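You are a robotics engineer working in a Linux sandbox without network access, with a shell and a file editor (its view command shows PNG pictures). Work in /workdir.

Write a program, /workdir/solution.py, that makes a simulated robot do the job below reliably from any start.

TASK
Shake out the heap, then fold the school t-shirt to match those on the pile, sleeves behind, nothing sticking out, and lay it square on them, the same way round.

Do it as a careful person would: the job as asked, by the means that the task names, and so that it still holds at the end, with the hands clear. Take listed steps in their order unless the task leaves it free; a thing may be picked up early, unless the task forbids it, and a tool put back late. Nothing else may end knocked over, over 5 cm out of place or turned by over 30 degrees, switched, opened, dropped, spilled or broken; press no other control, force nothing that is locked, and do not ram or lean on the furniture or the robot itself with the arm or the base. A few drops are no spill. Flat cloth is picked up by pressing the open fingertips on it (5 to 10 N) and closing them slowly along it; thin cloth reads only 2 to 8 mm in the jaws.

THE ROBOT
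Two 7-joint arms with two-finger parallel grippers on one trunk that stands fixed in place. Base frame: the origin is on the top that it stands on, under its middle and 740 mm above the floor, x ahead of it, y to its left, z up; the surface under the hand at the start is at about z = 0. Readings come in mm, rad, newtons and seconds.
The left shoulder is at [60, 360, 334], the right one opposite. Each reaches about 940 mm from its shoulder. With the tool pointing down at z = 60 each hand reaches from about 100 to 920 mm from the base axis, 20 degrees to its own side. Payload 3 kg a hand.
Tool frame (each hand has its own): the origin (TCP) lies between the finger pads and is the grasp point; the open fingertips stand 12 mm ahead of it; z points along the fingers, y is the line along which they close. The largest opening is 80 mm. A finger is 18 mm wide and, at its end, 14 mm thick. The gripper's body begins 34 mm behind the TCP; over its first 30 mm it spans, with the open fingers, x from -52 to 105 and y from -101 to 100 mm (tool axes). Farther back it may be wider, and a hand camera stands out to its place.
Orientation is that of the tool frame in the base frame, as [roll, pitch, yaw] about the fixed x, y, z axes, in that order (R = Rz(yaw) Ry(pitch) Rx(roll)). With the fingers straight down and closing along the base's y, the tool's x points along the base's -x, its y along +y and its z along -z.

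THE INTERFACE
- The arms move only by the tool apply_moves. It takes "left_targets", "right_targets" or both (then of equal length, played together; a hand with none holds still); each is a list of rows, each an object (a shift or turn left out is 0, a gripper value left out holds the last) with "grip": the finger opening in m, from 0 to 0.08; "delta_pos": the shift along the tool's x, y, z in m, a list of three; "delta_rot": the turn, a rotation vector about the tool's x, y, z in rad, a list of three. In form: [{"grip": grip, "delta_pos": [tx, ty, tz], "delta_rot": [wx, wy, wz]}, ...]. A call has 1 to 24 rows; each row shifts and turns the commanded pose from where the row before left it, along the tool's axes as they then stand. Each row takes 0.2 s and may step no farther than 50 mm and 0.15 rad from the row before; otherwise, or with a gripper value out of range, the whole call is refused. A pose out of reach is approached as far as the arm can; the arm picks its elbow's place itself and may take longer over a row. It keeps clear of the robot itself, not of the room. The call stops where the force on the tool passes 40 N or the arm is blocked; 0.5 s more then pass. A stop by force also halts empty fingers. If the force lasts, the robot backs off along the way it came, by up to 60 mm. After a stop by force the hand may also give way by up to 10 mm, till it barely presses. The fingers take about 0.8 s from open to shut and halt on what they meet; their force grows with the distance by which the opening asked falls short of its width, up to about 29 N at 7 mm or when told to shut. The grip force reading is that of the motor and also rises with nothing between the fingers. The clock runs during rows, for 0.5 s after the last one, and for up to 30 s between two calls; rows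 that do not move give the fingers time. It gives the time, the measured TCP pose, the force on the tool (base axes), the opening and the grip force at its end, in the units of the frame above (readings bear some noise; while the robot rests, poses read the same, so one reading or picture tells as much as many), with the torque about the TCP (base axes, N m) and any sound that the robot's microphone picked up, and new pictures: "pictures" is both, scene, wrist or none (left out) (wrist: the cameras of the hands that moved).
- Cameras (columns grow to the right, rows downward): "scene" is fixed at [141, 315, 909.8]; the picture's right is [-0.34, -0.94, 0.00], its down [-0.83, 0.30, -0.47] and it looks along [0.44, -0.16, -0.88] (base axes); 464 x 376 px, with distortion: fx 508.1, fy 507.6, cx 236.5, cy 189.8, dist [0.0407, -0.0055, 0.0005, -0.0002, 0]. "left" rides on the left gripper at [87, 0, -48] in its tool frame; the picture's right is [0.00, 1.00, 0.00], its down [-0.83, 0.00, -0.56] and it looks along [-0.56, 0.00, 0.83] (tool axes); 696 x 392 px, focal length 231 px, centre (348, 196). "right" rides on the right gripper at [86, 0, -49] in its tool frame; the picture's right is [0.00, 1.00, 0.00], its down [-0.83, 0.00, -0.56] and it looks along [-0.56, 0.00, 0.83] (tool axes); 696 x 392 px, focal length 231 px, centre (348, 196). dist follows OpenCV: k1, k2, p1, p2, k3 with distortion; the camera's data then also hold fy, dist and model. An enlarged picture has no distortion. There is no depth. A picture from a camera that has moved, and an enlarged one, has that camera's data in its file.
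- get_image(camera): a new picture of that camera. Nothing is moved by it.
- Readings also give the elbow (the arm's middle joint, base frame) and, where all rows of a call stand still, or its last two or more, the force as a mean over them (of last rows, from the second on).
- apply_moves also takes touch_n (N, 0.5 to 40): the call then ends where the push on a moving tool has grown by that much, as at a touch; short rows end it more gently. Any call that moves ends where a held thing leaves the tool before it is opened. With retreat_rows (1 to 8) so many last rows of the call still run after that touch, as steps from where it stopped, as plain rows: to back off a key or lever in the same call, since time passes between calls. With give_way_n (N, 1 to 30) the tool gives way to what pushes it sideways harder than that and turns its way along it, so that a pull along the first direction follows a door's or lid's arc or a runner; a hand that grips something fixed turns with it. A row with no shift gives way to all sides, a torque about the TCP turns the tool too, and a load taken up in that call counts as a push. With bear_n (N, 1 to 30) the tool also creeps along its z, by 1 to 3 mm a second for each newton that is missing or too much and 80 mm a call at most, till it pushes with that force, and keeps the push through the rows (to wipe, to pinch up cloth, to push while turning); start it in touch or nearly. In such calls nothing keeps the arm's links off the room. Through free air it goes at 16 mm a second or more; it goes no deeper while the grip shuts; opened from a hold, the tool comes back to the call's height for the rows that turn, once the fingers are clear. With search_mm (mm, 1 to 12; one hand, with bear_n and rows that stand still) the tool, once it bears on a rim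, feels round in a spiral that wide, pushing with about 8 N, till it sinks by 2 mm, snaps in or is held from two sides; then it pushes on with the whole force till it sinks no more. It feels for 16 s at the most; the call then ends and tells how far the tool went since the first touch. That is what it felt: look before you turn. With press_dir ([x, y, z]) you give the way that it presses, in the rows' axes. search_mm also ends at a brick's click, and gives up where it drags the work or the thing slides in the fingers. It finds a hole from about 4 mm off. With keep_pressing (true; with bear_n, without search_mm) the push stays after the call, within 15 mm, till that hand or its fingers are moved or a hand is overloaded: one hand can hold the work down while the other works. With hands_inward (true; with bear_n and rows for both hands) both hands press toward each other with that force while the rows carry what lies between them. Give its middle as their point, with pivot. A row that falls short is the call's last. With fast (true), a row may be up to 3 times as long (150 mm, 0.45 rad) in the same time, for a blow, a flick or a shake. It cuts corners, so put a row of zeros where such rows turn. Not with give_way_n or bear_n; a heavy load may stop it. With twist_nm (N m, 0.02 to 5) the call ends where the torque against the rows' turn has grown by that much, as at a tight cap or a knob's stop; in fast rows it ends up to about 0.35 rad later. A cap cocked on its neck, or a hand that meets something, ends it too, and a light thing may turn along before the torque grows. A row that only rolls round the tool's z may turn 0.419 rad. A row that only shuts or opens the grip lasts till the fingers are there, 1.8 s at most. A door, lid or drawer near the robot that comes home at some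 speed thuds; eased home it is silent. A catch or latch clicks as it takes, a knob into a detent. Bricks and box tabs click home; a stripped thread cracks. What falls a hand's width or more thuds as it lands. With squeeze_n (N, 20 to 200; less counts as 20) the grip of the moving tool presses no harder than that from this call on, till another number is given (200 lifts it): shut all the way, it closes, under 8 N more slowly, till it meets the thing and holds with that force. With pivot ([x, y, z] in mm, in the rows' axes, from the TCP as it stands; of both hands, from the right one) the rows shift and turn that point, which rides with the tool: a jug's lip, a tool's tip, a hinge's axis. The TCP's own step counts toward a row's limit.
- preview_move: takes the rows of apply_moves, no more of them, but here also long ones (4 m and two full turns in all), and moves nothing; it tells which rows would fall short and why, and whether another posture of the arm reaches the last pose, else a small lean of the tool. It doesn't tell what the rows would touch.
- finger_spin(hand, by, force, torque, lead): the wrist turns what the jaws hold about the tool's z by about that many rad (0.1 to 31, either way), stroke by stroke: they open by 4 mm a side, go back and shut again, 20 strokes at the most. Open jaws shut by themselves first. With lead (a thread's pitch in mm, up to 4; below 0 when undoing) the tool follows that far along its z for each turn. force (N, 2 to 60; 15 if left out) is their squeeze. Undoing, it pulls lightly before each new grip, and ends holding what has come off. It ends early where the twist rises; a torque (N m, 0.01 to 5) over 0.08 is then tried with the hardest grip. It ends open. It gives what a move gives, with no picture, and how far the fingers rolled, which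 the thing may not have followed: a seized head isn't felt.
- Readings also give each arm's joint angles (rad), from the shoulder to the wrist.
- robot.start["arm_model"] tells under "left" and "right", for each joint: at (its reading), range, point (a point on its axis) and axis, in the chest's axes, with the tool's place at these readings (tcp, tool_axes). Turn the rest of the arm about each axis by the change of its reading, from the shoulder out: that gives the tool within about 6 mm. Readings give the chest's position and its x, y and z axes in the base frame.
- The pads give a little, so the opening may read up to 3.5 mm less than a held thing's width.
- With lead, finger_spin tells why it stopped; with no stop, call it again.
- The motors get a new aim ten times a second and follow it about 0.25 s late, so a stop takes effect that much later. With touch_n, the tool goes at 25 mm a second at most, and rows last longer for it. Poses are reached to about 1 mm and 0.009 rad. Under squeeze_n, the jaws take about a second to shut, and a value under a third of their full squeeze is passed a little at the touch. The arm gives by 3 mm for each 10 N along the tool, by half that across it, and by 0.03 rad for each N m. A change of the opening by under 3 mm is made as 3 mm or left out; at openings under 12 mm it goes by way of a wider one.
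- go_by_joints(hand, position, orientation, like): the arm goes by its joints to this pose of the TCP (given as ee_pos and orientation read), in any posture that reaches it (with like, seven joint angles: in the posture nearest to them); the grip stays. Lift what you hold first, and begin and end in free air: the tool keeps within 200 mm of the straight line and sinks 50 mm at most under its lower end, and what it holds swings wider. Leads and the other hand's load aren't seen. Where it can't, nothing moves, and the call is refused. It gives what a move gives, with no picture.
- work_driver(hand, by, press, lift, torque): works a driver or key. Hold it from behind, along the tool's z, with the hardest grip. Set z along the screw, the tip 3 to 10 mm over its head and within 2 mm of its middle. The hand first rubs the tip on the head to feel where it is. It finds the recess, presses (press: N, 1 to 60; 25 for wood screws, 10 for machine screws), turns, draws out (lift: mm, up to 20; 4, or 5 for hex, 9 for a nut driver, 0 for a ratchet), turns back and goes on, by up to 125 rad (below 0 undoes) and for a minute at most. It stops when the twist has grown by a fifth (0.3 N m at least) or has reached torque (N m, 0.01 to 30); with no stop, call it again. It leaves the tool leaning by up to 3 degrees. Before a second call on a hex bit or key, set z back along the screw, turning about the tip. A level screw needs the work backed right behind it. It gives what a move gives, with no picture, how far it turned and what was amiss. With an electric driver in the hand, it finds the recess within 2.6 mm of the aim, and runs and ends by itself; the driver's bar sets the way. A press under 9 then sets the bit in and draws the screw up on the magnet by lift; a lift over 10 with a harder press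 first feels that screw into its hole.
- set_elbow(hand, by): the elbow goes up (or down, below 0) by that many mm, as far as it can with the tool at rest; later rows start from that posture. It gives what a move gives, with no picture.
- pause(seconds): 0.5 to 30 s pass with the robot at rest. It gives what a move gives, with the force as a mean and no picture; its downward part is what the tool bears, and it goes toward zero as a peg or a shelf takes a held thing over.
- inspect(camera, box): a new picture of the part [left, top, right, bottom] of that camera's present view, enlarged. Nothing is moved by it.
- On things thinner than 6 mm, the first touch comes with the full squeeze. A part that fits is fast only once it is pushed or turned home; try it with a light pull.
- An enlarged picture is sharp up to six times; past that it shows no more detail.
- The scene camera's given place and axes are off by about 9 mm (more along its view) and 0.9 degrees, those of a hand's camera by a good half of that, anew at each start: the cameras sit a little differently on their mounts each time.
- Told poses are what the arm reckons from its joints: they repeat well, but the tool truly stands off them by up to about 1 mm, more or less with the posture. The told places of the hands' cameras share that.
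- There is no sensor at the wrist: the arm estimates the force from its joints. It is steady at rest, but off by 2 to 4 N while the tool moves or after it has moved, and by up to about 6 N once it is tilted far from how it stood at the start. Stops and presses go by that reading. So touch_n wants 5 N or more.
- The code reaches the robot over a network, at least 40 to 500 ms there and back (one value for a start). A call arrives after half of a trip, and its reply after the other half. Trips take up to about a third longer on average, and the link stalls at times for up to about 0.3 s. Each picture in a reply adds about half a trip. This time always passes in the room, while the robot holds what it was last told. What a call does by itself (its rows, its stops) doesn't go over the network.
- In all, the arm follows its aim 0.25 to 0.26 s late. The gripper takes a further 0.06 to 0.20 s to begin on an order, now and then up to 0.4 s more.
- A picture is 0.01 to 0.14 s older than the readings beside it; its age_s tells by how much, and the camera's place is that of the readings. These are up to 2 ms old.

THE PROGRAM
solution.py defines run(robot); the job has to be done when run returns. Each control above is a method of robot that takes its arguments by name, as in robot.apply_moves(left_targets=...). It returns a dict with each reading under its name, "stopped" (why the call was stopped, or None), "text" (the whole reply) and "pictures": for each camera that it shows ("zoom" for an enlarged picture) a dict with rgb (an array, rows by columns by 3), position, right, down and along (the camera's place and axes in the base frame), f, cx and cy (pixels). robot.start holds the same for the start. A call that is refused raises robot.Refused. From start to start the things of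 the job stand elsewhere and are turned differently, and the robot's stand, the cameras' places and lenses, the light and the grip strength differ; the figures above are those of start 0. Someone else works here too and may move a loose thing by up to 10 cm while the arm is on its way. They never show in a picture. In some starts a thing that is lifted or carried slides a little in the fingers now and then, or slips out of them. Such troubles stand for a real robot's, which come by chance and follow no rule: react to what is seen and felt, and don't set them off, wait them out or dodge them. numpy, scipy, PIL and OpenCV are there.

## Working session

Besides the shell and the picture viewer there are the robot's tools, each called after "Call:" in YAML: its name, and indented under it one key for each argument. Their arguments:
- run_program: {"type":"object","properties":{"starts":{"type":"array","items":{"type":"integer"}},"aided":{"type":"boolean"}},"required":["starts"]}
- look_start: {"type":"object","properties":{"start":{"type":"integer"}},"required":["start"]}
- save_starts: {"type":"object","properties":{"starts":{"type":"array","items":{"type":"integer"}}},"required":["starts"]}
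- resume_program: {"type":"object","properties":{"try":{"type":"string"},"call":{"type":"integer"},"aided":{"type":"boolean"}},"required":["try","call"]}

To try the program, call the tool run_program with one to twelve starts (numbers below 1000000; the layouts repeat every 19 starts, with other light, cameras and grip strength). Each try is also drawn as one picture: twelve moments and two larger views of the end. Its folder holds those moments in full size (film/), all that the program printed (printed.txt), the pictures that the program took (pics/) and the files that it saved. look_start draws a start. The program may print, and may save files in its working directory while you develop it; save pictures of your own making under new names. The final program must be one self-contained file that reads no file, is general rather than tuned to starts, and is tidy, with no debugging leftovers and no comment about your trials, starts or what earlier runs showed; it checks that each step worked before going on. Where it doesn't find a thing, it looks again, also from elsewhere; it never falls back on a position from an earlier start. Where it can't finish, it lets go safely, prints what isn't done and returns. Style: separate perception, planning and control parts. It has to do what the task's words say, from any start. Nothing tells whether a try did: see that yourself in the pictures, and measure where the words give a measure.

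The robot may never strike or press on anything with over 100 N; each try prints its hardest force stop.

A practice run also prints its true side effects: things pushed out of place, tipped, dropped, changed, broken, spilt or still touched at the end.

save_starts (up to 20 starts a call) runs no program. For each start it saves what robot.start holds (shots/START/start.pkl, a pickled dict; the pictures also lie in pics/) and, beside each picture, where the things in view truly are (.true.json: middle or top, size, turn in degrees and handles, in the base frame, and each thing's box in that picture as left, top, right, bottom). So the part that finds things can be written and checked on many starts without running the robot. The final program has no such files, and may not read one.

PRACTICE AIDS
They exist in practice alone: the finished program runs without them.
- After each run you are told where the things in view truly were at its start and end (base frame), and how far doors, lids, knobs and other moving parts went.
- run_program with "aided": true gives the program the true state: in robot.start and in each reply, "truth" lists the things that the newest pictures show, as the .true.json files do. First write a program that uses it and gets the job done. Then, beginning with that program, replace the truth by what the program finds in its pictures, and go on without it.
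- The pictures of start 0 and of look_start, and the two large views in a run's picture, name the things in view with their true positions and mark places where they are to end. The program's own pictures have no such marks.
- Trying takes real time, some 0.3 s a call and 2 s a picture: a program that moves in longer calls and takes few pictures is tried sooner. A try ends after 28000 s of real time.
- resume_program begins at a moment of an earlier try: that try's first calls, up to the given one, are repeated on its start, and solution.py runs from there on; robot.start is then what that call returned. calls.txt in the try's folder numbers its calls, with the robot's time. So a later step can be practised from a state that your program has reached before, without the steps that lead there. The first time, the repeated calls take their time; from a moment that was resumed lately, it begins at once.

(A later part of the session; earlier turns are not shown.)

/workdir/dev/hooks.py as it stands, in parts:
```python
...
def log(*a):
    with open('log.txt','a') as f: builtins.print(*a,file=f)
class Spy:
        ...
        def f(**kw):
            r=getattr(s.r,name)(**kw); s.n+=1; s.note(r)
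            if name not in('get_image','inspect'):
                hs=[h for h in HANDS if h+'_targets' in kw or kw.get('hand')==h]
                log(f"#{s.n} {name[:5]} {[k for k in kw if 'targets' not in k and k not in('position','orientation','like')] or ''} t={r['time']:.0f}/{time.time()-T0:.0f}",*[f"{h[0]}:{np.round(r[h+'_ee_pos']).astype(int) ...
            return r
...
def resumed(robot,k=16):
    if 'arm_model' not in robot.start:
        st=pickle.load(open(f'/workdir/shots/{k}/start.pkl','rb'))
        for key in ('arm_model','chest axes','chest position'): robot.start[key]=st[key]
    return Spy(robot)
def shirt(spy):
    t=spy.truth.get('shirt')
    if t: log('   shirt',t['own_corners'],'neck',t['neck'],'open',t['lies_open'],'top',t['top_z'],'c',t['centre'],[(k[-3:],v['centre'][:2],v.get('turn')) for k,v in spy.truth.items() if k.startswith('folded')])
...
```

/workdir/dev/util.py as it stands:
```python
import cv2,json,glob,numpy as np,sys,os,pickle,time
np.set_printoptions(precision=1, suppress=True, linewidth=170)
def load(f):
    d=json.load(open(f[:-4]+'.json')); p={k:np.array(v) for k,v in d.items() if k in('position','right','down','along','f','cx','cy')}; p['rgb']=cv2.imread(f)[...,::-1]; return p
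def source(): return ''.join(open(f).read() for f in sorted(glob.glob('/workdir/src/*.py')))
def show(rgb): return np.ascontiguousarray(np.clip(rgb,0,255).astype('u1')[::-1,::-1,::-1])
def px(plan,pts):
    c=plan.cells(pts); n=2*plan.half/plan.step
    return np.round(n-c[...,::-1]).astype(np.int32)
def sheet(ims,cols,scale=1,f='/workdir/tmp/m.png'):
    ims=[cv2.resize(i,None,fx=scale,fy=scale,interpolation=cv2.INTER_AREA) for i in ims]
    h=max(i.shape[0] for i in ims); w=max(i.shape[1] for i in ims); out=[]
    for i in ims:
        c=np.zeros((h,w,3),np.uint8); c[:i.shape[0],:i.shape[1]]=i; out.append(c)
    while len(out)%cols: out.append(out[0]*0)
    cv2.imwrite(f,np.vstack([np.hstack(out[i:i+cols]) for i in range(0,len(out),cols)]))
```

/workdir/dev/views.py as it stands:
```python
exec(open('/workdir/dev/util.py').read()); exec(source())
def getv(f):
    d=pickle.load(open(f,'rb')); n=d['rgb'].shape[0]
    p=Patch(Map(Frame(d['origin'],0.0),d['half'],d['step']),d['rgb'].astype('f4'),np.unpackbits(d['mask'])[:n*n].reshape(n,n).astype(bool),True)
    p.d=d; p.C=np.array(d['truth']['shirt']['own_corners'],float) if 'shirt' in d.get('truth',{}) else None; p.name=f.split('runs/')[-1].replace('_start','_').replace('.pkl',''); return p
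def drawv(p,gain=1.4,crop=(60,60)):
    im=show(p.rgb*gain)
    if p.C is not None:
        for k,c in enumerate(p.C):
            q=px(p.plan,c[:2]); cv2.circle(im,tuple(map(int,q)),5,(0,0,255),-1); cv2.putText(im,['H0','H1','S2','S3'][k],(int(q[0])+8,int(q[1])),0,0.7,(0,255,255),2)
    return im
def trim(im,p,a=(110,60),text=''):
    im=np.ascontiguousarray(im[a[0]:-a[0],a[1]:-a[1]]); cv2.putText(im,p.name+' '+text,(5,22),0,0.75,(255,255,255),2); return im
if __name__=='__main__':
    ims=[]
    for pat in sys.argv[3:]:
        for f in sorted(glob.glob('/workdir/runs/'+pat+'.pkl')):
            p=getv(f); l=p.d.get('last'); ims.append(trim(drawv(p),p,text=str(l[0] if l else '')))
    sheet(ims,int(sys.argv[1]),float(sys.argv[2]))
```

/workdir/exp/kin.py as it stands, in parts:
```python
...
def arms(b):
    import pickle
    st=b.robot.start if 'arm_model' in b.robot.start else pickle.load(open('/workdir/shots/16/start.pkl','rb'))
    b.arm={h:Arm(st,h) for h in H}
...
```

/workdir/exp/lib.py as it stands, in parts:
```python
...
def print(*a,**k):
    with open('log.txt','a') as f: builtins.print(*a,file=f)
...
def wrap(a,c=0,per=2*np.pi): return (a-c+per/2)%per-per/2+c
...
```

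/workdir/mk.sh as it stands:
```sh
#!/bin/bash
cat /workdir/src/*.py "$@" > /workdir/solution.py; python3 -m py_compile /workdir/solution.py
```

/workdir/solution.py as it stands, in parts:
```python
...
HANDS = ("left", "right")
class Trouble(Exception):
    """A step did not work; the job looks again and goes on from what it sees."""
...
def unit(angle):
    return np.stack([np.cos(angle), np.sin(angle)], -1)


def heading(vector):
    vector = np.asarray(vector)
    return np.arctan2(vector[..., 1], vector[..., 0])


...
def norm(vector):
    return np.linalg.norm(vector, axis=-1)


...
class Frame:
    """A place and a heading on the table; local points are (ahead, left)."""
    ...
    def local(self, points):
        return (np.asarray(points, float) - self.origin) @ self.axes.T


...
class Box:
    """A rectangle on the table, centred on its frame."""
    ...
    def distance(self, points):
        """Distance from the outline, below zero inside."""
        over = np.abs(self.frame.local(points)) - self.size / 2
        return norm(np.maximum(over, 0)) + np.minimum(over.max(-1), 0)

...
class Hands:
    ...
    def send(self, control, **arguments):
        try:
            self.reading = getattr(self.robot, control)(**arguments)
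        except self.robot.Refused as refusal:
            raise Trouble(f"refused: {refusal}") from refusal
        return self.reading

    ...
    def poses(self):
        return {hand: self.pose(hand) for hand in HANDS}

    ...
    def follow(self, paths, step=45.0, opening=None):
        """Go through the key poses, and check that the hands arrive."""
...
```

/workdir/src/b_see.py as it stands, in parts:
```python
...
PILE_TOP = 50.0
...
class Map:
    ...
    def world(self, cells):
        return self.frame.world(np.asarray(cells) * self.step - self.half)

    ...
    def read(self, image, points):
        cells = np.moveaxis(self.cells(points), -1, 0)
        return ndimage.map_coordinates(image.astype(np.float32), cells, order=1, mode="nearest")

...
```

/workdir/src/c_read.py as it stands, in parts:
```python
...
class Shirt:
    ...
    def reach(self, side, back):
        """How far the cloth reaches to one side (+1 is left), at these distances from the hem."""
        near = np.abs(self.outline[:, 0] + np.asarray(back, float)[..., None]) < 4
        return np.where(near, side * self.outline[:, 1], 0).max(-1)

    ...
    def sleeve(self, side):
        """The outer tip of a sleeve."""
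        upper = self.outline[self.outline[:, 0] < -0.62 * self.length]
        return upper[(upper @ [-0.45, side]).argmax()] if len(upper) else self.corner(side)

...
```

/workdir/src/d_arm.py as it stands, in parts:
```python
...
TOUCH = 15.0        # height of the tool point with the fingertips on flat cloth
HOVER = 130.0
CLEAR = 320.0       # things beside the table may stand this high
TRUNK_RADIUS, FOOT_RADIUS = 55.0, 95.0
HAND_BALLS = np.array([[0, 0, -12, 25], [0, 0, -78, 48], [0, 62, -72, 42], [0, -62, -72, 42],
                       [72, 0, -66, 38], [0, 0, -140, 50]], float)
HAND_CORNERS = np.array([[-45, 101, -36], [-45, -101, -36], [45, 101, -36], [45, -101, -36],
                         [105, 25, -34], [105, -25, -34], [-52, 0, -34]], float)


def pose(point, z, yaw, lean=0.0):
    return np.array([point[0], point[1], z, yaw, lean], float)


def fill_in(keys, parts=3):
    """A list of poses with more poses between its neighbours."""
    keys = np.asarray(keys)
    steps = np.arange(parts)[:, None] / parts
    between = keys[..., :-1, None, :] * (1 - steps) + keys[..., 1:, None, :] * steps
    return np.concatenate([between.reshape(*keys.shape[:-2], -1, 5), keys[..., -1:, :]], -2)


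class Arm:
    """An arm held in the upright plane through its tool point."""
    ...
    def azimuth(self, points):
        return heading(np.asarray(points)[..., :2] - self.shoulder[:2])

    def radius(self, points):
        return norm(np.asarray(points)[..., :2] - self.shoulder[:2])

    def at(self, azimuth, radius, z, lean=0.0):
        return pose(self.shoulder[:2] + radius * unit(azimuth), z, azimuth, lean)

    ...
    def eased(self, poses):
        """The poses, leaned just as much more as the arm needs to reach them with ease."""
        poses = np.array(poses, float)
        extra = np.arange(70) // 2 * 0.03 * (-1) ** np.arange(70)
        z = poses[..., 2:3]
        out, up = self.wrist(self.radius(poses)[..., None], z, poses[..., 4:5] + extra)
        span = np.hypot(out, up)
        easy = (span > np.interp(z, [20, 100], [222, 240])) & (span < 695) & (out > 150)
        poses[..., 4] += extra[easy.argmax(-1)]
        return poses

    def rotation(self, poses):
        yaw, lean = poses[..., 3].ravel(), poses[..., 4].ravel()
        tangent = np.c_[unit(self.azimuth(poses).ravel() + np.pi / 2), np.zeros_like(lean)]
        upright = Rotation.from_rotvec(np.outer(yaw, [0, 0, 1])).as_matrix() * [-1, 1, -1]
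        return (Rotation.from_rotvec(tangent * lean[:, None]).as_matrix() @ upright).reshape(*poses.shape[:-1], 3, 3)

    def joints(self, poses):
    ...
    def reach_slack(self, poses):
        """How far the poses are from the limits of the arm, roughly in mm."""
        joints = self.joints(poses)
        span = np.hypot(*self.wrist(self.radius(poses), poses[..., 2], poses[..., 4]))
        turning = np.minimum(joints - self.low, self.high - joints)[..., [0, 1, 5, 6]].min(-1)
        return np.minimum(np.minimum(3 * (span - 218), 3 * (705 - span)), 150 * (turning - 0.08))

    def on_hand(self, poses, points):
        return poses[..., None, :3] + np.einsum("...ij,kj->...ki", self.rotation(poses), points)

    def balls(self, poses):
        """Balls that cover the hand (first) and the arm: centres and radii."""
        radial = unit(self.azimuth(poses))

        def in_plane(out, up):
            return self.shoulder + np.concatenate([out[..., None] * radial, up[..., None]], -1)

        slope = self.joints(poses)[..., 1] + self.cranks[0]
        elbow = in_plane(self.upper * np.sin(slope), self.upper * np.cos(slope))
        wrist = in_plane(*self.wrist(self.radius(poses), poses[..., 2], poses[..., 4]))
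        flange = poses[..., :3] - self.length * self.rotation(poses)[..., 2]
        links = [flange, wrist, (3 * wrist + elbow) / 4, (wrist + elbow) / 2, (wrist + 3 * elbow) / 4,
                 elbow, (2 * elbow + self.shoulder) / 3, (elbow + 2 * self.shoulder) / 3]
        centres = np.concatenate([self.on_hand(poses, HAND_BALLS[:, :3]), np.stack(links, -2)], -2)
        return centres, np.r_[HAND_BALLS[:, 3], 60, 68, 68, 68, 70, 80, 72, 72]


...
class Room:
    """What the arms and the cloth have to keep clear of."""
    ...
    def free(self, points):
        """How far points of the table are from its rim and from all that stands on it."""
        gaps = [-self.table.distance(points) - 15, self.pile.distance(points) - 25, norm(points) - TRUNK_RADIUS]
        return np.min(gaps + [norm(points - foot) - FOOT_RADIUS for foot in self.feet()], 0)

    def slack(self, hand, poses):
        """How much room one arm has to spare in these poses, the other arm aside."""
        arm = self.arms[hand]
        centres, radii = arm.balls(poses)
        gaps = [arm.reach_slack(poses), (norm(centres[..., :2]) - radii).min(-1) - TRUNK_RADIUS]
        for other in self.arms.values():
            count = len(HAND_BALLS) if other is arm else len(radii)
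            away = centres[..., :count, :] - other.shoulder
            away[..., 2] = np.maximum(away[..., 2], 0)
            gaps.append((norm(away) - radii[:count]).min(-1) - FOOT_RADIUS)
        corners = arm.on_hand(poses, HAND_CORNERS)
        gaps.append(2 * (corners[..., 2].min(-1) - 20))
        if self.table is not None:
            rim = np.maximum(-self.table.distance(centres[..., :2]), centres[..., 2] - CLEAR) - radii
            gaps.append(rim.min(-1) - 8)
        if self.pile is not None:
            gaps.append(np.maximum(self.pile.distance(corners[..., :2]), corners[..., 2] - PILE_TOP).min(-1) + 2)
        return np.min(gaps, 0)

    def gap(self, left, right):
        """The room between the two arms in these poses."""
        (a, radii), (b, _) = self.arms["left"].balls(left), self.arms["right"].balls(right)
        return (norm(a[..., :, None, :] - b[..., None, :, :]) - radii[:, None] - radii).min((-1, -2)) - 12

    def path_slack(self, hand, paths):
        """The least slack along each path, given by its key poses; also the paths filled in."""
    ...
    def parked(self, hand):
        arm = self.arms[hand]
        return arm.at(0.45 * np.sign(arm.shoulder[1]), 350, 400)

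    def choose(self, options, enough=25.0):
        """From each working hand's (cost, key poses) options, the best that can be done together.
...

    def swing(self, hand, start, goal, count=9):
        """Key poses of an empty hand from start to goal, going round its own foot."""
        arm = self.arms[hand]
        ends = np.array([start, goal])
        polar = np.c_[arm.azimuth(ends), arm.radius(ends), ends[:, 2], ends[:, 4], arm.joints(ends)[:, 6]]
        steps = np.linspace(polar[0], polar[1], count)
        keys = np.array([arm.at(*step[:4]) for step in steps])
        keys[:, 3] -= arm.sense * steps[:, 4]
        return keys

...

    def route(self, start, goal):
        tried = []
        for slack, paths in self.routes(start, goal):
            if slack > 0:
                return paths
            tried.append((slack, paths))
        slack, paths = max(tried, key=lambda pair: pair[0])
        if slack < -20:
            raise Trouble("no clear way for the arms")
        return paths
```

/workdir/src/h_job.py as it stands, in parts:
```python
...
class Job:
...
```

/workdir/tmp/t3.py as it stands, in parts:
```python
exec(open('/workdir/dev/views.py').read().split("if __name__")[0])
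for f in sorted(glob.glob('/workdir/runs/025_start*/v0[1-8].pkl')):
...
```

View /workdir/tmp/m.png

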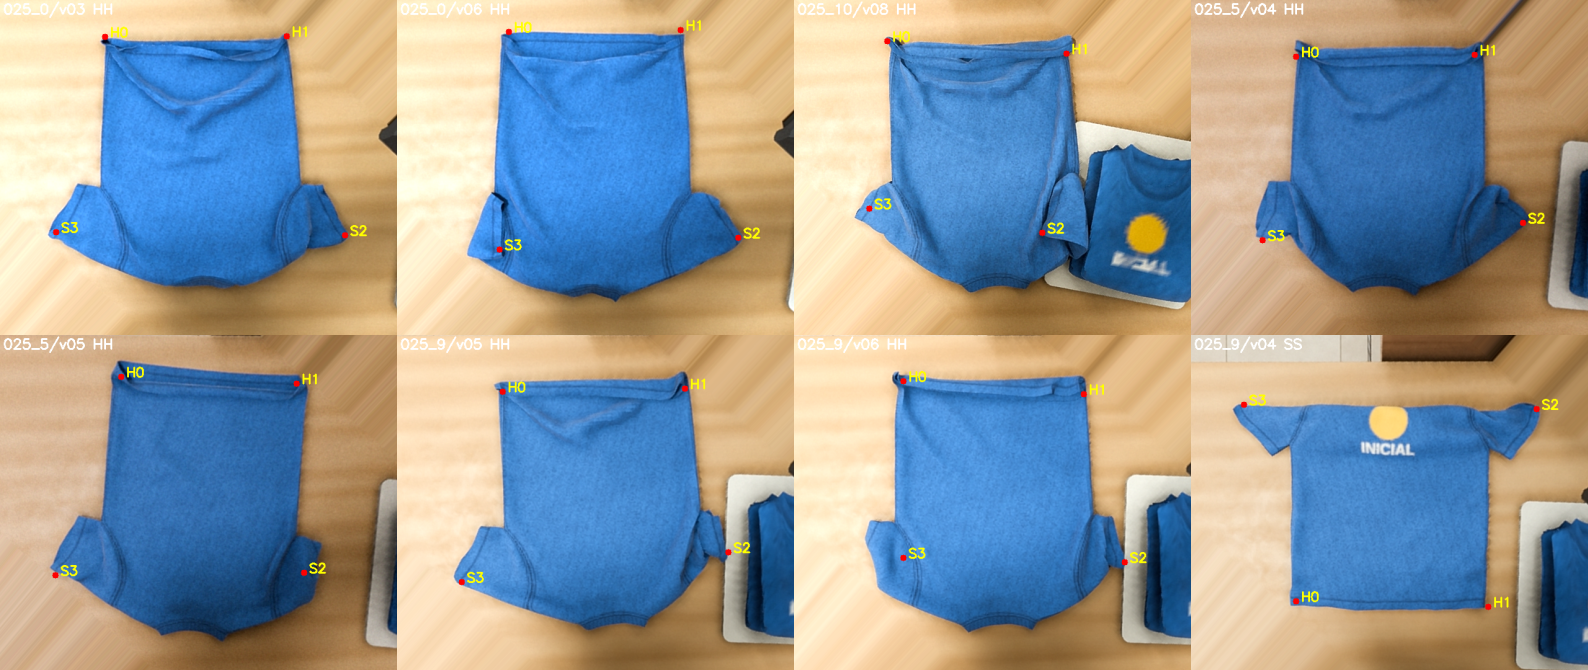

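```bash
cd /workdir; cp -r src tmp/src_old1; python3 - <<'E'
import re
p='src/d_arm.py'; s=open(p).read()
s=s.replace('''CLEAR = 320.0       # things beside the table may stand this high
''','''CRUISE = 170.0      # height from which an empty hand passes over the cloth and the pile
CLEAR = 330.0       # things beside the table may stand this high
OVERHANG = 28.0     # and reach this far over its rim
''')
s=s.replace('''        gaps = [-self.table.distance(points) - 15, self.pile.distance(points) - 25, norm(points) - TRUNK_RADIUS]''',
'''        gaps = [-self.table.distance(points) - 15, self.pile.distance(points) - 35, norm(points) - TRUNK_RADIUS]''')
s=s.replace('''            rim = np.maximum(-self.table.distance(centres[..., :2]), centres[..., 2] - CLEAR) - radii
            gaps.append(rim.min(-1) - 8)
''','''            rim = np.maximum(-self.table.distance(centres[..., :2]) - OVERHANG, centres[..., 2] - CLEAR) - radii
            gaps.append(rim.min(-1))
''')
s=s.replace('''            gaps.append(np.maximum(self.pile.distance(corners[..., :2]), corners[..., 2] - PILE_TOP).min(-1) + 2)
''','''            gaps.append(np.maximum(self.pile.distance(corners[..., :2]), corners[..., 2] - PILE_TOP).min(-1) + 2)
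            gaps.append(np.maximum(self.pile.distance(poses[..., :2]) - 62, poses[..., 2] - PILE_TOP))
''')
a=s.index('    def swing('); b=s.index('    def route(self')
s=s[:a]+'''    def swing(self, hand, start, goal, height, count=7):
        """Key poses of an empty hand: up to a height, round its own foot, and down to the goal."""
        arm = self.arms[hand]
        ends = np.array([start, goal])
        if norm(start[:2] - goal[:2]) > 20:
            ends[:, 2] = np.maximum(ends[:, 2], height)
        polar = np.c_[arm.azimuth(ends), arm.radius(ends), ends[:, 2], ends[:, 4], arm.joints(ends)[:, 6]]
        steps = np.linspace(polar[0], polar[1], count)
        keys = np.array([arm.at(*step[:4]) for step in steps])
        keys[:, 3] -= arm.sense * steps[:, 4]
        lowered = [np.linspace(key, np.r_[key[:2], end[2], key[3:]], 3)[1:] for key, end in ((keys[0], start), (keys[-1], goal))]
        return np.concatenate([lowered[0][::-1], keys, lowered[1]])

    def routes(self, start, goal):
        """Ways for both empty hands from start to goal, with their slack, the simplest first."""
        park = {hand: self.parked(hand) for hand in HANDS}
        stops = [[]]
        for one, other in (HANDS, HANDS[::-1]):
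            stops.append([{one: goal[one], other: start[other]}])
        for one, other in (HANDS, HANDS[::-1]):
            stops.append([{one: start[one], other: park[other]}, {one: goal[one], other: park[other]}])
        for first, last in itertools.product(HANDS, HANDS):
            stops.append([{**start, first: park[first]}, park, {**goal, last: park[last]}])
        for between, height in itertools.product(stops, (CRUISE, CLEAR + 40)):
            stations = [start, *between, goal]
            paths = {hand: np.concatenate([self.swing(hand, a[hand], b[hand], height) for a, b in zip(stations, stations[1:])])
                     for hand in HANDS}
            eased = {hand: self.arms[hand].eased(paths[hand]) for hand in HANDS}
            slacks = np.array([self.gap(eased["left"], eased["right"])] + [self.slack(h, eased[h]) for h in HANDS])
            yield (slacks.min(1) - np.minimum(slacks[:, [0, -1]].min(1) - 4, 8)).min(), paths

'''+s[b:]
s=s.replace("        if slack < -20:","        if slack < -25:")
open(p,'w').write(s)
E
cat > src/e_plan.py <<'E'


# An action gives each working hand its key poses: over the cloth, down on it, shut on it,
# the way that it carries the cloth, and last its pose after letting go.

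HANG_ONE = 570.0                        # height at which the shirt hangs free from one point
DROP_SPREAD, DROP_HEM = 385.0, 425.0    # how far it hangs down between two points, and from its hem
SWEET_SPOT = np.array([400.0, 0.0])     # where both hands work most easily
SIDES = (1, -1)                         # left and right


@dataclass
class Grip:
    """Where the fingers are to meet, and the heading in which the outer one scoops."""
    point: np.ndarray
    inward: float
    leeway: float = 0.8
    opening: float = 40.0
    height: float = TOUCH

    def starts(self):
        """The ways to take it, as (cost, first three key poses)."""
        for offset, flip in itertools.product(self.leeway * np.array([0, -0.5, 0.5, -1, 1]), (0, np.pi)):
            closing = self.inward + offset
            yaw, open_at = closing - np.pi / 2 + flip, self.point - unit(closing) * self.opening / 2
            yield 14 * abs(offset), [pose(open_at, HOVER, yaw), pose(open_at, self.height, yaw), pose(self.point, self.height, yaw)]


def edge_grip(point, direction, depth=26.0, **more):
    return Grip(point + depth * unit(direction), direction, **more)


def side_grip(frame, point, side, **more):
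    """A grip straight in from the left or right edge of cloth that lies along a frame."""
    return edge_grip(frame.world(point), frame.angle - side * np.pi / 2, **more)


def risen(key):
    return key + [0, 0, HOVER - 20, 0, 0]


def best_plan(plans):
    return max(filter(None, plans), key=lambda plan: plan[0], default=None)


def places(room, footprint, angles, pinches=(), count=60):
    """Frames in which a footprint lies free and given (hand, point)s are in easy reach, best first."""
    ticks = np.arange(-300, 301, 15)
    shifts = np.stack(np.meshgrid(ticks, ticks), -1).reshape(-1, 2)
    found = []
    for cost, angle in angles:
        turned = Frame(np.zeros(2), angle)
        origins = SWEET_SPOT + shifts - turned.world(np.mean(footprint, 0))
        spare = room.free(origins[:, None] + turned.world(footprint)).min(-1)
        for hand, point in pinches:
            points = origins + turned.world(point)
            spare = np.min([spare, room.arms[hand].radius(points) - 285, room.free(points) - 45,
                            -room.table.distance(points) - 90], 0)
        merit = np.minimum(spare, 25) - cost - 0.03 * norm(shifts)
        found += [(merit[k], Frame(origins[k], angle)) for k in np.argsort(-merit)[:150]]
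    frames = []
    for _, frame in sorted(found, key=lambda pair: -pair[0]):
        if all(norm(frame.origin - f.origin) + 200 * abs(frame.angle - f.angle) > 22 for f in frames):
            frames.append(frame)
            yield frame
            if len(frames) == count:
                return


def around(angle, most=0.6):
    return [(25 * abs(offset), angle + offset) for offset in np.arange(-most, most + 0.01, 0.15)]


def plan_trail(room, grip):
    """Lift the shirt by one point, so that it hangs out, and lay it down in a long trail."""
    footprint = [(x, y) for x in (0, -130, -260, -390, -500) for y in (-85, 85)]
    plans = []
    for hand, toward in itertools.product(HANDS, SIDES):
        if not 275 < room.arms[hand].radius(grip.point) < 780:
            continue
        pinches = list(zip(HANDS[::toward], [(0, 0), (-470, 0)]))
        for frame in places(room, footprint, around(toward * np.pi / 2), pinches, count=8):
            start, end = frame.world([-HANG_ONE + 20, 0]), frame.origin
            options = []
            for cost, keys in grip.starts():
                lifted = pose((2 * grip.point + SWEET_SPOT) / 3, 300, keys[0][3])
                for yaw in wrap(frame.angle + np.arange(4) * np.pi / 2, keys[0][3]):
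                    way = [lifted, pose((start + SWEET_SPOT) / 2, HANG_ONE, yaw), pose(start, HANG_ONE - 20, yaw), pose(end, 28, yaw)]
                    options.append((cost + 2 * abs(yaw - keys[0][3]), keys + way + [risen(way[-1])]))
            plans.append(room.choose({hand: options}))
            if plans[-1]:
                break
    return best_plan(plans)


def lay_keys(frame, across, yaw, drop):
    """One hand's way from where the shirt hangs free to where it is laid; the lower end is dragged a little."""
    keys = [pose(frame.world([x, across]), z, yaw) for x, z in ((-drop - 40, drop + 35), (-drop + 60, drop - 45), (0, 24))]
    return keys + [risen(keys[-1])]


def plan_hang(room, grips, frame, width, drop):
    """Lift the shirt by two points, the first ending on the frame's left, and lay it in that frame."""
    span, middle = grips[0].point - grips[1].point, (grips[0].point + grips[1].point) / 2
    hang = frame.world([-0.7 * drop, 0])
    plans = []
    for hands in (HANDS, HANDS[::-1]):
        natural = -np.pi / 2 + np.pi * (hands != HANDS)
        first, last = wrap(heading(span) + natural), wrap(frame.angle + np.pi / 2 + natural)
        if max(abs(first), abs(last)) > 2.1:
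            continue
        turn, options = last - first, {}
        for hand, grip, side in zip(hands, grips, SIDES):
            options[hand] = []
            for cost, keys in grip.starts():
                carried = keys[0][3] + turn
                for extra in [0.0] + [wrap(frame.angle + flip - carried) for flip in (0, np.pi)]:
                    way = [pose(middle + (hang - middle) * t + side * unit(heading(span) + turn * t) * norm(span) / 2,
                                z, keys[0][3] + (turn + extra) * t)
                           for t, z in ((0, 110), (0.3, 270), (0.65, 400), (1, drop + 60))]
                    way += lay_keys(frame, side * width / 2, carried + extra, drop)
                    options[hand].append((cost + 3 * abs(extra), keys + way))
        plan = room.choose(options)
        plans.append(plan and (plan[0] - 4 * abs(turn), plan[1]))
    return best_plan(plans)


def plan_spread(room, grips):
    """Hang the shirt from two points and lay it out away from the robot; gives the action and its frame."""
    footprint = [(20, 230), (20, -230), (-160, 170), (-160, -170), (-310, 165), (-310, -165), (-340, 0)]
    pinches = [("left", (-290, 140)), ("right", (-290, -140)), ("left", (0, 225)), ("right", (0, -225))]
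    width = max(norm(grips[0].point - grips[1].point), 440)
    for frame in places(room, footprint, around(0.0), pinches, count=10):
        plan = best_plan(plan_hang(room, pair, frame, width, DROP_SPREAD) for pair in (grips, grips[::-1]))
        if plan:
            return plan[1], frame
    return None


def plan_lay(room, holding, frame, width, drop):
    """The way down for a shirt that hangs from both hands, as near to the frame as they can."""
    across = frame.local([holding[hand][:2] for hand in HANDS])[:, 1]
    sides = np.sign(across - across.mean())
    for back, narrower in sorted(itertools.product((0, 15, 30, 60, 100), (0, 30, 80, 150)), key=sum):
        nearer = Frame(frame.world([-back, 0]), frame.angle)
        plan = room.choose({hand: [(0.0, [holding[hand]] + lay_keys(nearer, side * (width - narrower) / 2, holding[hand][3], drop))]
                            for hand, side in zip(HANDS, sides)})
        if plan:
            return plan[1]
    raise Trouble("no room to lay the shirt down")


def plan_look(room, point, height=440.0, hands=HANDS):
    """Poses from which one hand's camera looks down on a point while the other arm keeps away."""
    plans = []
    for hand in hands:
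        arm = room.arms[hand]
        key = arm.at(arm.azimuth(point), np.clip(arm.radius(point) + 40, 300, 720), height, 0.45)
        plan = room.choose({hand: [(0.1 * abs(arm.radius(point) - 480), [key, key])]})
        plans.append(plan and (plan[0], hand, key))
    if not any(plans):
        raise Trouble("no pose to look from")
    _, hand, key = best_plan(plans)
    return hand, {hand: key}
E
cat > src/f_fold.py <<'E'


# The shirt is folded face down, hem away from the robot: first each side onto the back,
# then the collar end onto the hem, which turns the front up.

HEM_GRIP = 14.0         # how far from the hem the shirt is taken to be laid flat
FLAT_OUTLINE = [(x, side * y) for side in SIDES for x, y in
                ((0, 160), (-130, 160), (-250, 205), (-320, 240), (-380, 150), (-430, 60))]
TRAIL_LENGTH = 170.0    # a towed packet turns about a point this far behind the grip


def hem_grips(shirt):
    """Grips on the side seams right by the hem, the left one first."""
    corners = [shirt.corner(side) for side in SIDES]
    backs = [HEM_GRIP - min(corner[0], 0) for corner in corners]
    return [side_grip(shirt.hem, (-back, side * max(shirt.reach(side, back + 6), abs(corner[1]))), side, depth=24, leeway=0.6)
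            for side, corner, back in zip(SIDES, corners, backs)]


def arc(key, end, rise, roundness=1.0):
    """Key poses that carry an edge over a fold and set it down at the end point."""
    t = np.linspace(0, 1, 9)[1:, None]
    share = roundness * (1 - np.cos(np.pi * t)) / 2 + (1 - roundness) * t
    keys = key + np.r_[end - key[:3], 0, 0] * share + np.sin(np.pi * t) * [0, 0, rise, 0, 0]
    return [*keys, risen(keys[-1])]


def plan_side_fold(room, hem, side, edges, line):
    """Fold one side onto the back; edges are two points of it, line is the fold's distance from the axis at each."""
    ways = []
    for edge, fold in zip(edges, line):
        grip = side_grip(hem, edge, side, depth=24, leeway=0.3, opening=36)
        back, out = hem.local(grip.point)
        end = np.r_[hem.world([back, 2 * side * fold - out]), 25]
        ways.append([(cost, keys + arc(keys[2], end, 0.42 * norm(end[:2] - grip.point))) for cost, keys in grip.starts()])
    return best_plan(room.choose(dict(zip(hands, ways))) for hands in (HANDS, HANDS[::-1]))


def plan_half_fold(room, hem, length, wanted):
    """Turn the collar end of the strip over onto the hem end, so that the packet has the wanted length."""
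    take, plans = 46.0, []
    travel = 2 * (wanted - take) + 12
    for drag in (0, 20, 40, 65, 90):
        ways = []
        for side in SIDES:
            grip = Grip(hem.world([take - length, side * 73]), hem.angle, leeway=0.2, opening=44, height=TOUCH + 3)
            start = hem.world([take - length - drag, side * 73])
            end = np.r_[start + travel * unit(hem.angle), 34]
            ways.append([(cost + drag / 10, keys + [pose(start, 30, keys[2][3])] + arc(pose(start, 30, keys[2][3]), end, 0.42 * travel, 0.6))
                         for cost, keys in grip.starts()])
        plans += [room.choose(dict(zip(hands, ways))) for hands in (HANDS, HANDS[::-1])]
    return best_plan(plans)


def folding_place(room):
    """The frame for the hem of the flat shirt that leaves the hands most room for all three folds."""
    pinches = [("left", (0, 135)), ("right", (0, -135)), ("right", (-310, 200)), ("left", (-310, -200)),
               ("left", (-380, 73)), ("right", (-380, -73))]
    rated = []
    for hem in places(room, FLAT_OUTLINE, around(0.0), pinches, count=24):
        plans = [plan_side_fold(room, hem, side, [(-20, side * 156), (-310, side * 225)], (90, 90)) for side in SIDES]
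        plans.append(plan_half_fold(room, hem, 420, 220))
        if all(plans):
            rated.append((min([plan[0] for plan in plans] + [room.free(hem.world(FLAT_OUTLINE)).min()]) - 15 * abs(hem.angle), hem))
    if not rated:
        raise Trouble("no room on the table to fold the shirt")
    return best_plan(rated)[1]


def plan_flat(room, shirt, place):
    """Lay the shirt out by its hem: face down at the folding place, or else turned so that it can be next."""
    grips = hem_grips(shirt)[::-1 if shirt.face() > 0 else 1]
    width = norm(grips[0].point - grips[1].point)
    orders = [grips] if shirt.face() else [grips, grips[::-1]]
    for back, shift in ((0, 0), (10, 0), (10, 20), (10, -20), (25, 0)):
        frame = Frame(place.world([-HEM_GRIP - back, shift]), place.angle)
        plan = best_plan(plan_hang(room, pair, frame, width, DROP_HEM) for pair in orders)
        if plan:
            return plan[1], frame
    target = Frame(place.world([-HEM_GRIP, 0]), place.angle)
    angles = [(10 * abs(offset), place.angle + side * (np.pi / 2 + offset)) for side in SIDES for offset in (-0.3, -0.15, 0)]
    for frame in places(room, FLAT_OUTLINE, angles, [(hand, (0, side * 135)) for hand in HANDS for side in SIDES], count=30):
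        for order in SIDES:
            laid = [side_grip(frame, (0, side * 156), side, depth=24, leeway=0.6) for side in SIDES][::order]
            plan = plan_hang(room, grips[::order], frame, width, DROP_HEM)
            if plan and plan_hang(room, laid, target, width, DROP_HEM):
                return plan[1], frame
    return None


def tow_path(start, goal, hold, handles):
    """The way of the grip, and the packet's heading along it, from one frame of the packet to another.

    The packet trails like a cart, so the way follows from a smooth curve for its pivot.
    """
    trail = heading([-8, 0] - hold)
    ends = [frame.world(hold + TRAIL_LENGTH * unit(trail)) for frame in (start, goal)]
    pulls = [-norm(ends[1] - ends[0]) * h * unit(frame.angle + trail) for frame, h in zip((start, goal), handles)]
    control = np.array([ends[0], ends[0] + pulls[0], ends[1] - pulls[1], ends[1]])
    t = np.linspace(0, 1, 25)[:, None]
    pivot = np.hstack([(1 - t) ** 3, 3 * t * (1 - t) ** 2, 3 * t * t * (1 - t), t ** 3]) @ control
    behind = np.unwrap(heading(-np.hstack([(1 - t) ** 2, 2 * t * (1 - t), t * t]) @ np.diff(control, axis=0)))
    way = pivot - TRAIL_LENGTH * unit(behind)
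    steering = np.abs(wrap(heading(-np.diff(way, axis=0)) - behind[1:]))
    return way, behind - behind[0] + start.angle, (steering * np.linspace(0.75, 1, len(steering))).max()


def plan_tow(room, packet):
    """Take the packet by a side edge near its fold, and draw it over the table and up onto the pile."""
    side = np.sign(packet.frame.local(room.pile.frame.origin)[1])
    edge = np.array([50 - packet.size[0] / 2, side * packet.size[1] / 2])
    grip = side_grip(packet.frame, edge, side, depth=30, leeway=0.2, opening=56, height=TOUCH + 8)
    hold = packet.frame.local(grip.point)
    ways = [tow_path(packet.frame, room.pile.frame, hold + [0, side * 2], handles)
            for handles in itertools.product((0.15, 0.22, 0.33, 0.45), (0.33, 0.45, 0.6))]
    options = []
    for way, angles, steering in sorted(ways, key=lambda way: way[2])[:4]:
        to_go = np.r_[np.cumsum(norm(np.diff(way, axis=0))[::-1])[::-1], 0]
        heights = np.minimum(np.interp(room.pile.distance(way), [20, 115], [PILE_TOP + 75, 34]),
                             np.interp(to_go, [0, 70], [PILE_TOP + 27, PILE_TOP + 75]))
        for cost, keys in grip.starts():
            towed = [pose(point, z, keys[2][3] + angle - angles[0]) for point, z, angle in zip(way, heights, angles)]
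            options.append((cost + 40 * steering, keys + towed + [risen(towed[-1])]))
    return best_plan(room.choose({hand: options}) for hand in HANDS)
E
cat > tmp/t4.py <<'E'
exec(open('/workdir/dev/views.py').read().split("if __name__")[0])
import re,sys
def getroom(k):
    l=[l for l in open(f'/workdir/runs/025_start{k}/log.txt') if 'ROOM' in l][0]
    n=[float(x) for x in re.findall(r'-?\d+\.\d*',l.replace('float64',''))]; C=np.array(n[:8]).reshape(4,2)
    st=pickle.load(open(f'/workdir/shots/{k}/start.pkl','rb')); room=Room({h:Arm(st,h) for h in HANDS})
    room.table=Box(Frame(C.mean(0),heading(C[0]-C[1])),np.array([norm(C[0]-C[1]),norm(C[1]-C[2])])); room.pile=Box(Frame(np.array(n[8:10]),n[10]),np.array(n[11:13]))
    return room
def ideal(hem,face):
    class S(Shirt):
        def __post_init__(s):
            pts=np.array([(0,157),(-255,157),(-245,205),(-320,240),(-430,60),(-430,-60),(-320,-240),(-245,-205),(-255,-157),(0,-157),(0,157)],float)
            s.outline=np.concatenate([np.linspace(a,b,100) for a,b in zip(pts,pts[1:])]); s.length=430
        def face(s): return face
    return S(None,hem,314)
if __name__=='__main__':
  for k in (0,2,3,4,5,6,7,8,9,10,12,13):
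    room=getroom(k); t=time.time()
    try: P=folding_place(room)
    except Trouble as e: print(k,e); continue
    out=f"{k} place {P.origin} {P.angle:.2f} free {room.free(P.world(FLAT_OUTLINE)).min():.0f} t{time.time()-t:.1f}"
    sf=[plan_side_fold(room,P,s,[(-20,s*156),(-310,s*225)],(90,90)) for s in SIDES]; hf=plan_half_fold(room,P,420,220)
    out+=f" folds {[round(x[0]) for x in sf+[hf]]} half {hf[1]['left'][3][:2]}->{hf[1]['left'][-2][:2]}"
    end=(hf[1]['left'][-2][:2]+hf[1]['right'][-2][:2])/2
    tw=plan_tow(room,Box(Frame(end+unit(P.angle)*(55-110),P.angle),np.array([220,190.])))
    out+=f" tow {tw and (round(tw[0]),list(tw[1]),room.arms[list(tw[1])[0]].eased(list(tw[1].values())[0][-2]))}"
    t=time.time(); pf=plan_flat(room,ideal(P,1),P); out+=f" turn {pf and (pf[1].origin,round(pf[1].angle,2))} {time.time()-t:.1f}s"
    pf=plan_flat(room,ideal(P,-1),P); out+=f" relay {pf and (pf[1].origin,)}"
    print(out.replace('array','').replace('np.float64',''),flush=True)
E
python3 tmp/t4.py
```

```text
0 place [606.7   0. ] 0.00 free 93 t3.7 folds [13, 14, 1] half [212.7  73. ]->[572.7  73. ] tow (4, ['right'], ([ 244.3, -521.2,   77. ,   -0.1,    0.4])) turn (([ 445. , -176.7]), (-1.57)) 0.1s relay (([592.7,   0. ]),)
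2 no room on the table to fold the shirt
3 no room on the table to fold the shirt
4 no room on the table to fold the shirt
5 place [621.7   0. ] 0.00 free 14 t3.2 folds [16, 3, 6] half [207.7  73. ]->[567.7  73. ] tow (2, ['right'], ([ 278.4, -444.7,   77. ,   -0.1,    0.4])) turn (([ 430. , -146.7]), (-1.57)) 0.1s relay (([607.7,   0. ]),)
6 no room on the table to fold the shirt
7 no room on the table to fold the shirt
8 no room on the table to fold the shirt
9 place [551.6 154.5] 0.45 free 35 t3.2 folds [-3, 3, 8] half [183.1  57.5]->[507.3 214.1] tow (5, ['right'], ([ 275.9, -428. ,   77. ,   -0. ,    0.4])) turn None 1.0s relay None
10 no room on the table to fold the shirt
12 no room on the table to fold the shirt
13 no room on the table to fold the shirt
```

```bash
cd /workdir; cat > exp/e19.py <<'E'
def run(robot):
    spy=Spy(robot); job=Job(spy); room=job.room; H=job.hands
    Arm.eased=lambda s,p: np.array(p,float)
    for hand,az,yaw in (('left',-0.9,-np.pi/2),('right',0.0,0.0),('right',1.0,np.pi/2)):
        arm=room.arms[hand]
        for pre in (0,-1):
          for r in (250,215,180):
            try:
                k=pose(arm.at(az,380,0)[:2],230,yaw); other=[h for h in HANDS if h!=hand][0]
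                H.follow({other:[room.parked(other)]})
                want=arm.joints(k); H.send('go_by_joints',hand=hand,position=list(k[:3]),orientation=list(Rotation.from_matrix(arm.rotation(k)).as_euler('xyz')),like=list(want))
                if pre: H.send('set_elbow',hand=hand,by=-80); log('   elbow',H.reading[hand+'_elbow'],H.reading[hand+'_joint angles'])
                g=arm.at(az,r,0)[:2]; z=25 if hand=='left' or az>0.5 else 80
                H.follow({hand:[pose(g,130,yaw),pose(g,z,yaw)]})
                log('OK',hand,az,pre,r,H.reading[hand+'_joint angles'],H.reading[hand+'_elbow'])
                H.follow({hand:[pose(g,130,yaw),k]})
                log('BACK',H.reading[hand+'_joint angles'])
            except Trouble as e:
                log('FAIL',hand,az,pre,r,e,H.reading[hand+'_ee_pos'],H.reading[hand+'_joint angles'])
                break
E
./mk.sh dev/hooks.py exp/e19.py
```

```text
(no output)
```

Call:
run_program:
  starts: [17]
  aided: true

```text
start 17: the program ran to its end; ended at 27 s after 11 calls; force stops 0; side effects: none; picture: runs/035_start17/film.png
truly, at the start (base frame, mm): blue school t-shirt middle [490.0, 254.0, 32.0], its own corners (two of the hem, then the upper outer ends) [[416.0, 283.0, 1.0], [485.0, 260.0, 1.0], [493.0, 144.0, 1.0], [472.0, 347.0, 1.0]], the middle of its top edge [556.0, 198.0, 5.0], 20% lying open; dial middle [750.0, -190.0, 208.0], turned to 0.0 degrees (shut 0.0, open 355.0); kitchen timer middle [750.0, -190.0, 177.0], turned 0.0 degrees; empty can middle [920.0, -150.0, 219.0], turned 0.0 degrees
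truly, at the end (base frame, mm): blue school t-shirt middle [490.0, 254.0, 32.0], its own corners (two of the hem, then the upper outer ends) [[416.0, 283.0, 1.0], [485.0, 260.0, 1.0], [493.0, 144.0, 1.0], [472.0, 347.0, 1.0]], the middle of its top edge [556.0, 198.0, 5.0], 20% lying open; folded school t-shirt middle [266.0, -524.0, 39.0], turned -97.0 degrees; folded school t-shirt middle [264.0, -526.0, 18.0], turned -100.0 degrees; laundry board middle [264.0, -520.0, 4.0], turned -99.0 degrees
truly, parts that move: dial turns from 0 (shut) to 355 (open) degrees: 0 at the start, 0 to 0 on the way, 0 at the end
```

```bash
cd /workdir; d=$(ls -d runs/*_start17 | tail -1); echo $d; grep -E "^OK|^FAIL|^BACK|elbow|reach" $d/log.txt | cut -c1-260; cat $d/printed.txt | tail -5
```

```text
runs/035_start17
#3 apply  t=11/12 l:[222 157 127] F[1 0 0] w80.0 q3,5=1.6,1.6  left hand out of reach, approached as far as the arm can: row 4 (row 4: joint 4 at its end (1 is at the shoulder); short by 16.0 mm and 0.0 rad)
FAIL left -0.9 0 250 a hand fell short of its way [222.1, 157.2, 127.0] [-0.084, -1.571, 1.571, 3.033, 1.571, 1.569, -1.548]
   elbow [213.9, 506.9, 582.0] [2.018, -0.784, -1.147, 2.676, -0.838, 1.044, -0.047]
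#7 apply  t=23/24 l:[222 157 128] F[ 1  1 -1] w80.0 q3,5=1.5,1.5  left hand out of reach, approached as far as the arm can: row 4 (row 4: joint 4 at its end (1 is at the shoulder); short by 17.0 mm and 0.0 rad)
FAIL left -0.9 -1 250 a hand fell short of its way [222.4, 157.2, 128.0] [-0.082, -1.436, 1.529, 3.033, 1.513, 1.44, -1.548]
#8 apply  t=24/25 l:[227 162 134] F[ 0  1 -1] w80.0 q3,5=1.5,1.5  left hand out of reach, approached as far as the arm can: row 1 (row 1: joint 4 at its end (1 is at the shoulder); short by 20.0 mm and 0.087 rad)
FAIL right 0.0 0 250 a hand fell short of its way [375.5, -512.6, 400.3] [0.099, -0.74, -0.438, 2.501, -0.298, 1.344, 0.286]
#9 apply  t=25/26 l:[231 168 140] F[1 0 0] w80.0 q3,5=1.5,1.6  left hand out of reach, approached as far as the arm can: row 1 (row 1: joint 2, 4 at its end (1 is at the shoulder); short by 20.0 mm and 0.087 rad)
FAIL right 0.0 -1 250 a hand fell short of its way [375.5, -512.6, 400.3] [0.099, -0.74, -0.438, 2.501, -0.298, 1.344, 0.286]
#10 apply  t=26/28 l:[236 174 146] F[ 1 -1 -1] w80.0 q3,5=1.5,1.5  left hand out of reach, approached as far as the arm can: row 1 (row 1: joint 2, 4 at its end (1 is at the shoulder); short by 21.0 mm and 0.087 rad)
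FAIL right 1.0 0 250 a hand fell short of its way [375.5, -512.5, 400.3] [0.099, -0.74, -0.438, 2.501, -0.298, 1.344, 0.286]
#11 apply  t=26/29 l:[240 181 152] F[ 1 -1 -1] w80.0 q3,5=1.5,1.5  left hand out of reach, approached as far as the arm can: row 1 (row 1: joint 2, 4 at its end (1 is at the shoulder); short by 20.0 mm and 0.087 rad)
FAIL right 1.0 -1 250 a hand fell short of its way [375.4, -512.5, 400.3] [0.099, -0.74, -0.438, 2.501, -0.298, 1.344, 0.286]
```

```bash
cd /workdir; python3 - <<'E'
p='src/d_arm.py'; s=open(p).read()
s=s.replace('''                         [105, 25, -34], [105, -25, -34], [-52, 0, -34]], float)
''','''                         [105, 25, -34], [105, -25, -34], [-52, 0, -34]], float)
FINGERTIPS = np.array([[9, 33, 12], [-9, 33, 12], [9, -33, 12], [-9, -33, 12]], float)
BOARD_RIM = 28.0    # the board under the pile shows by this much
''')
s=s.replace('''            gaps.append(np.maximum(self.pile.distance(poses[..., :2]) - 62, poses[..., 2] - PILE_TOP))
''','''            tips = arm.on_hand(poses, FINGERTIPS)
            gaps.append(np.maximum(self.pile.distance(tips[..., :2]) - BOARD_RIM, tips[..., 2] + 20 - PILE_TOP).min(-1))
''')
s=s.replace("np.r_[HAND_BALLS[:, 3], 60, 68,","np.r_[HAND_BALLS[:, 3], 55, 68,")
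s=s.replace("np.interp(z, [20, 100], [222, 240])","np.interp(z, [25, 100], [216, 238])").replace("3 * (span - 218)","3 * (span - 210)")
s=s.replace("self.pile.distance(points) - 35,","self.pile.distance(points) - BOARD_RIM,")
open(p,'w').write(s)
p='src/f_fold.py'; s=open(p).read()
a=s.index('def plan_side_fold'); b=s.index('def plan_half_fold')
s=s[:a]+'''def plan_side_fold(room, hem, side, corner, sleeve, line):
    """Fold one side onto the back, by a point near the hem and by the sleeve.

    The line gives the fold's distance from the shirt's axis at these two points.
    """
    grips = [[(0.0, side_grip(hem, corner, side, depth=24, leeway=0.3, opening=36))], []]
    for depth in np.arange(26, max(abs(sleeve[1]) - 170, 27), 18):
        grips[1].append((0.2 * (depth - 26), side_grip(hem, sleeve, side, depth=depth, leeway=np.pi / 2, opening=36)))
    ways = [[], []]
    for choices, fold, way in zip(grips, line, ways):
        for extra, grip in choices:
            back, out = hem.local(grip.point)
            end = np.r_[hem.world([back, 2 * side * fold - out]), 25]
            rise = 0.42 * norm(end[:2] - grip.point)
            way += [(cost / 2 + extra, keys + arc(keys[2], end, rise)) for cost, keys in grip.starts()]
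    return best_plan(room.choose(dict(zip(hands, ways)), 15) for hands in (HANDS, HANDS[::-1]))


'''+s[b:]
a=s.index('def folding_place'); b=s.index('def plan_flat')
s=s[:a]+'''def folding_place(room):
    """The frame for the hem of the flat shirt that leaves the hands most room for all three folds."""
    pinches = [("left", (0, 135)), ("right", (0, -135)), ("left", (-378, 72)), ("right", (-378, -72))]
    rated = []
    for hem in places(room, FLAT_OUTLINE, around(0.0, 0.3), pinches, count=24):
        grips = [side_grip(hem, (-HEM_GRIP, side * 156), side, depth=24, leeway=0.6) for side in SIDES]
        plans = [plan_side_fold(room, hem, side, (-20, side * 156), (-310, side * 230), (90, 90)) for side in SIDES]
        plans += [plan_half_fold(room, hem, 425, 220), plan_hang(room, grips, Frame(hem.world([-HEM_GRIP, 0]), hem.angle), 264, DROP_HEM)]
        if all(plans):
            rated.append((min(plan[0] for plan in plans) + 0.1 * sum(plan[0] for plan in plans) - 10 * abs(hem.angle), hem))
    if not rated:
        raise Trouble("no room on the table to fold the shirt")
    return best_plan(rated)[1]


'''+s[b:]
s=s.replace("((0, 160), (-130, 160), (-250, 205), (-320, 240), (-380, 150), (-430, 60))","((0, 160), (-130, 160), (-250, 185), (-320, 195), (-380, 150), (-430, 60))")
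s=s.replace("side * 73","side * 72")
open(p,'w').write(s)
p='src/e_plan.py'; s=open(p).read()
s=s.replace("room.arms[hand].radius(points) - 285, room.free(points) - 45,\n                            -room.table.distance(points) - 90]","room.arms[hand].radius(points) - 275, room.free(points) - 45,\n                            -room.table.distance(points) - 75]")
open(p,'w').write(s)
s=open('tmp/t4.py').read().replace("[(-20,s*156),(-310,s*225)]","(-20,s*156),(-310,s*230)").replace("P,420,220","P,425,220"); open('tmp/t4.py','w').write(s)
E
python3 tmp/t4.py
```

```text
0 place [621.7   0. ] 0.00 free 88 t6.3 folds [15, 15, 13] half [202.7  72. ]->[562.7  72. ] tow (8, ['right'], ([ 244.3, -521.2,   77. ,   -0.1,    0.4])) turn (([445. , 176.7]), (1.57)) 0.3s relay (([607.7,   0. ]),)
2 no room on the table to fold the shirt
3 no room on the table to fold the shirt
4 no room on the table to fold the shirt
5 place [606.7   0. ] 0.00 free 65 t5.9 folds [15, 3, 9] half [207.7  72. ]->[567.7  72. ] tow (5, ['right'], ([ 278.4, -444.7,   77. ,   -0.1,    0.4])) turn (([ 430. , -161.7]), (-1.57)) 0.3s relay (([592.7,   0. ]),)
6 place [606.7   0. ] 0.00 free 86 t5.6 folds [15, 8, 5] half [207.7  72. ]->[567.7  72. ] tow (15, ['right'], ([ 294.1, -482.8,   77. ,    0.2,    0.3])) turn (([ 430. , -161.7]), (-1.57)) 0.3s relay (([592.7,   0. ]),)
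7 no room on the table to fold the shirt
8 no room on the table to fold the shirt
9 place [603.8 -37.6] -0.15 free 60 t5.9 folds [15, 7, 7] half [220.1  93.2]->[576.   39.4] tow (7, ['right'], ([ 275.9, -428. ,   77. ,    0. ,    0.4])) turn (([ 422.4, -173.8]), (-1.72)) 0.4s relay (([590. , -35.5]),)
10 place [606.7  15. ] 0.00 free 33 t5.4 folds [12, 0, 4] half [207.7  87. ]->[567.7  87. ] tow (10, ['right'], ([ 254.3, -395.8,   77. ,   -0.1,    0.6])) turn (([ 400. , -131.7]), (-1.57)) 0.1s relay (([592.7,  15. ]),)
12 place [591.7   0. ] 0.00 free 63 t3.6 folds [11, 6, -7] half [172.7  72. ]->[532.7  72. ] tow (7, ['right'], ([ 223.2, -551.8,   77. ,   -0.2,    0.3])) turn None 1.4s relay (([577.7,   0. ]),)
13 place [591.7   0. ] 0.00 free 34 t4.2 folds [15, 0, -7] half [172.7  72. ]->[532.7  72. ] tow (1, ['right'], ([ 222.4, -407.6,   77. ,   -0.2,    0.7])) turn (([ 400. , -131.7]), (-1.57)) 0.1s relay (([577.7,   0. ]),)
```

```bash
cd /workdir; cat > tmp/t5.py <<'E'
exec(open('/workdir/tmp/t4.py').read().split("if __name__")[0])
import inspect as I
src=open('/workdir/src/d_arm.py').read(); a=src.index('    def slack('); b=src.index('    def gap(')
exec('class R2:\n'+src[a:b].replace('return np.min(gaps, 0)','return np.array(gaps)'))
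NAMES='reach trunk footL footR floor rim pilebody piletips'.split()
old=Room.choose
def choose(self,options,enough=25.0):
    for hand,o in options.items():
        costs,paths=map(np.array,zip(*o)); sl,dense=self.path_slack(hand,paths); k=np.argmax(np.minimum(sl,enough)-costs) if sl.max()>0 else sl.argmax()
        g=R2.slack(self,hand,dense[k]); print('    ',hand,round(sl[k]),[(n,round(v.min()),int(v.argmin())//3) for n,v in zip(NAMES,g) if v.min()<15],'lean',dense[k][:7,4].round(2).max())
    r=old(self,options,enough); print('   ->',r and (round(r[0]),round(self.gap(*[self.arms[h].eased(fill_in(r[1][h])) if h in r[1] else self.parked(h) for h in HANDS]).min()))); return r
if __name__=='__main__':
    Room.choose=choose
    room=getroom(int(sys.argv[1])); P=Frame(np.array([float(sys.argv[2]),float(sys.argv[3])]),float(sys.argv[4]))
    for s in SIDES: print('side',s); plan_side_fold(room,P,s,(-20,s*156),(-310,s*230),(90,90))
    print('half'); plan_half_fold(room,P,425,220)
    print('hang'); plan_hang(room,[side_grip(P,(-HEM_GRIP,s*156),s,depth=24,leeway=0.6) for s in SIDES],Frame(P.world([-HEM_GRIP,0]),P.angle),264,DROP_HEM)
E
python3 tmp/t5.py 2 585 40 0
```

```text
Traceback (most recent call last):
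  File "/workdir/tmp/t5.py", line 1, in <module>
    exec(open('/workdir/tmp/t4.py').read().split("if __name__")[0])
    ~~~~^^^^^^^^^^^^^^^^^^^^^^^^^^^^^^^^^^^^^^^^^^^^^^^^^^^^^^^^^^^
  File "<string>", line 1
    exec(open('/workdir/dev/views.py').read().split("
                                                    ^
SyntaxError: unterminated string literal (detected at line 1)
```

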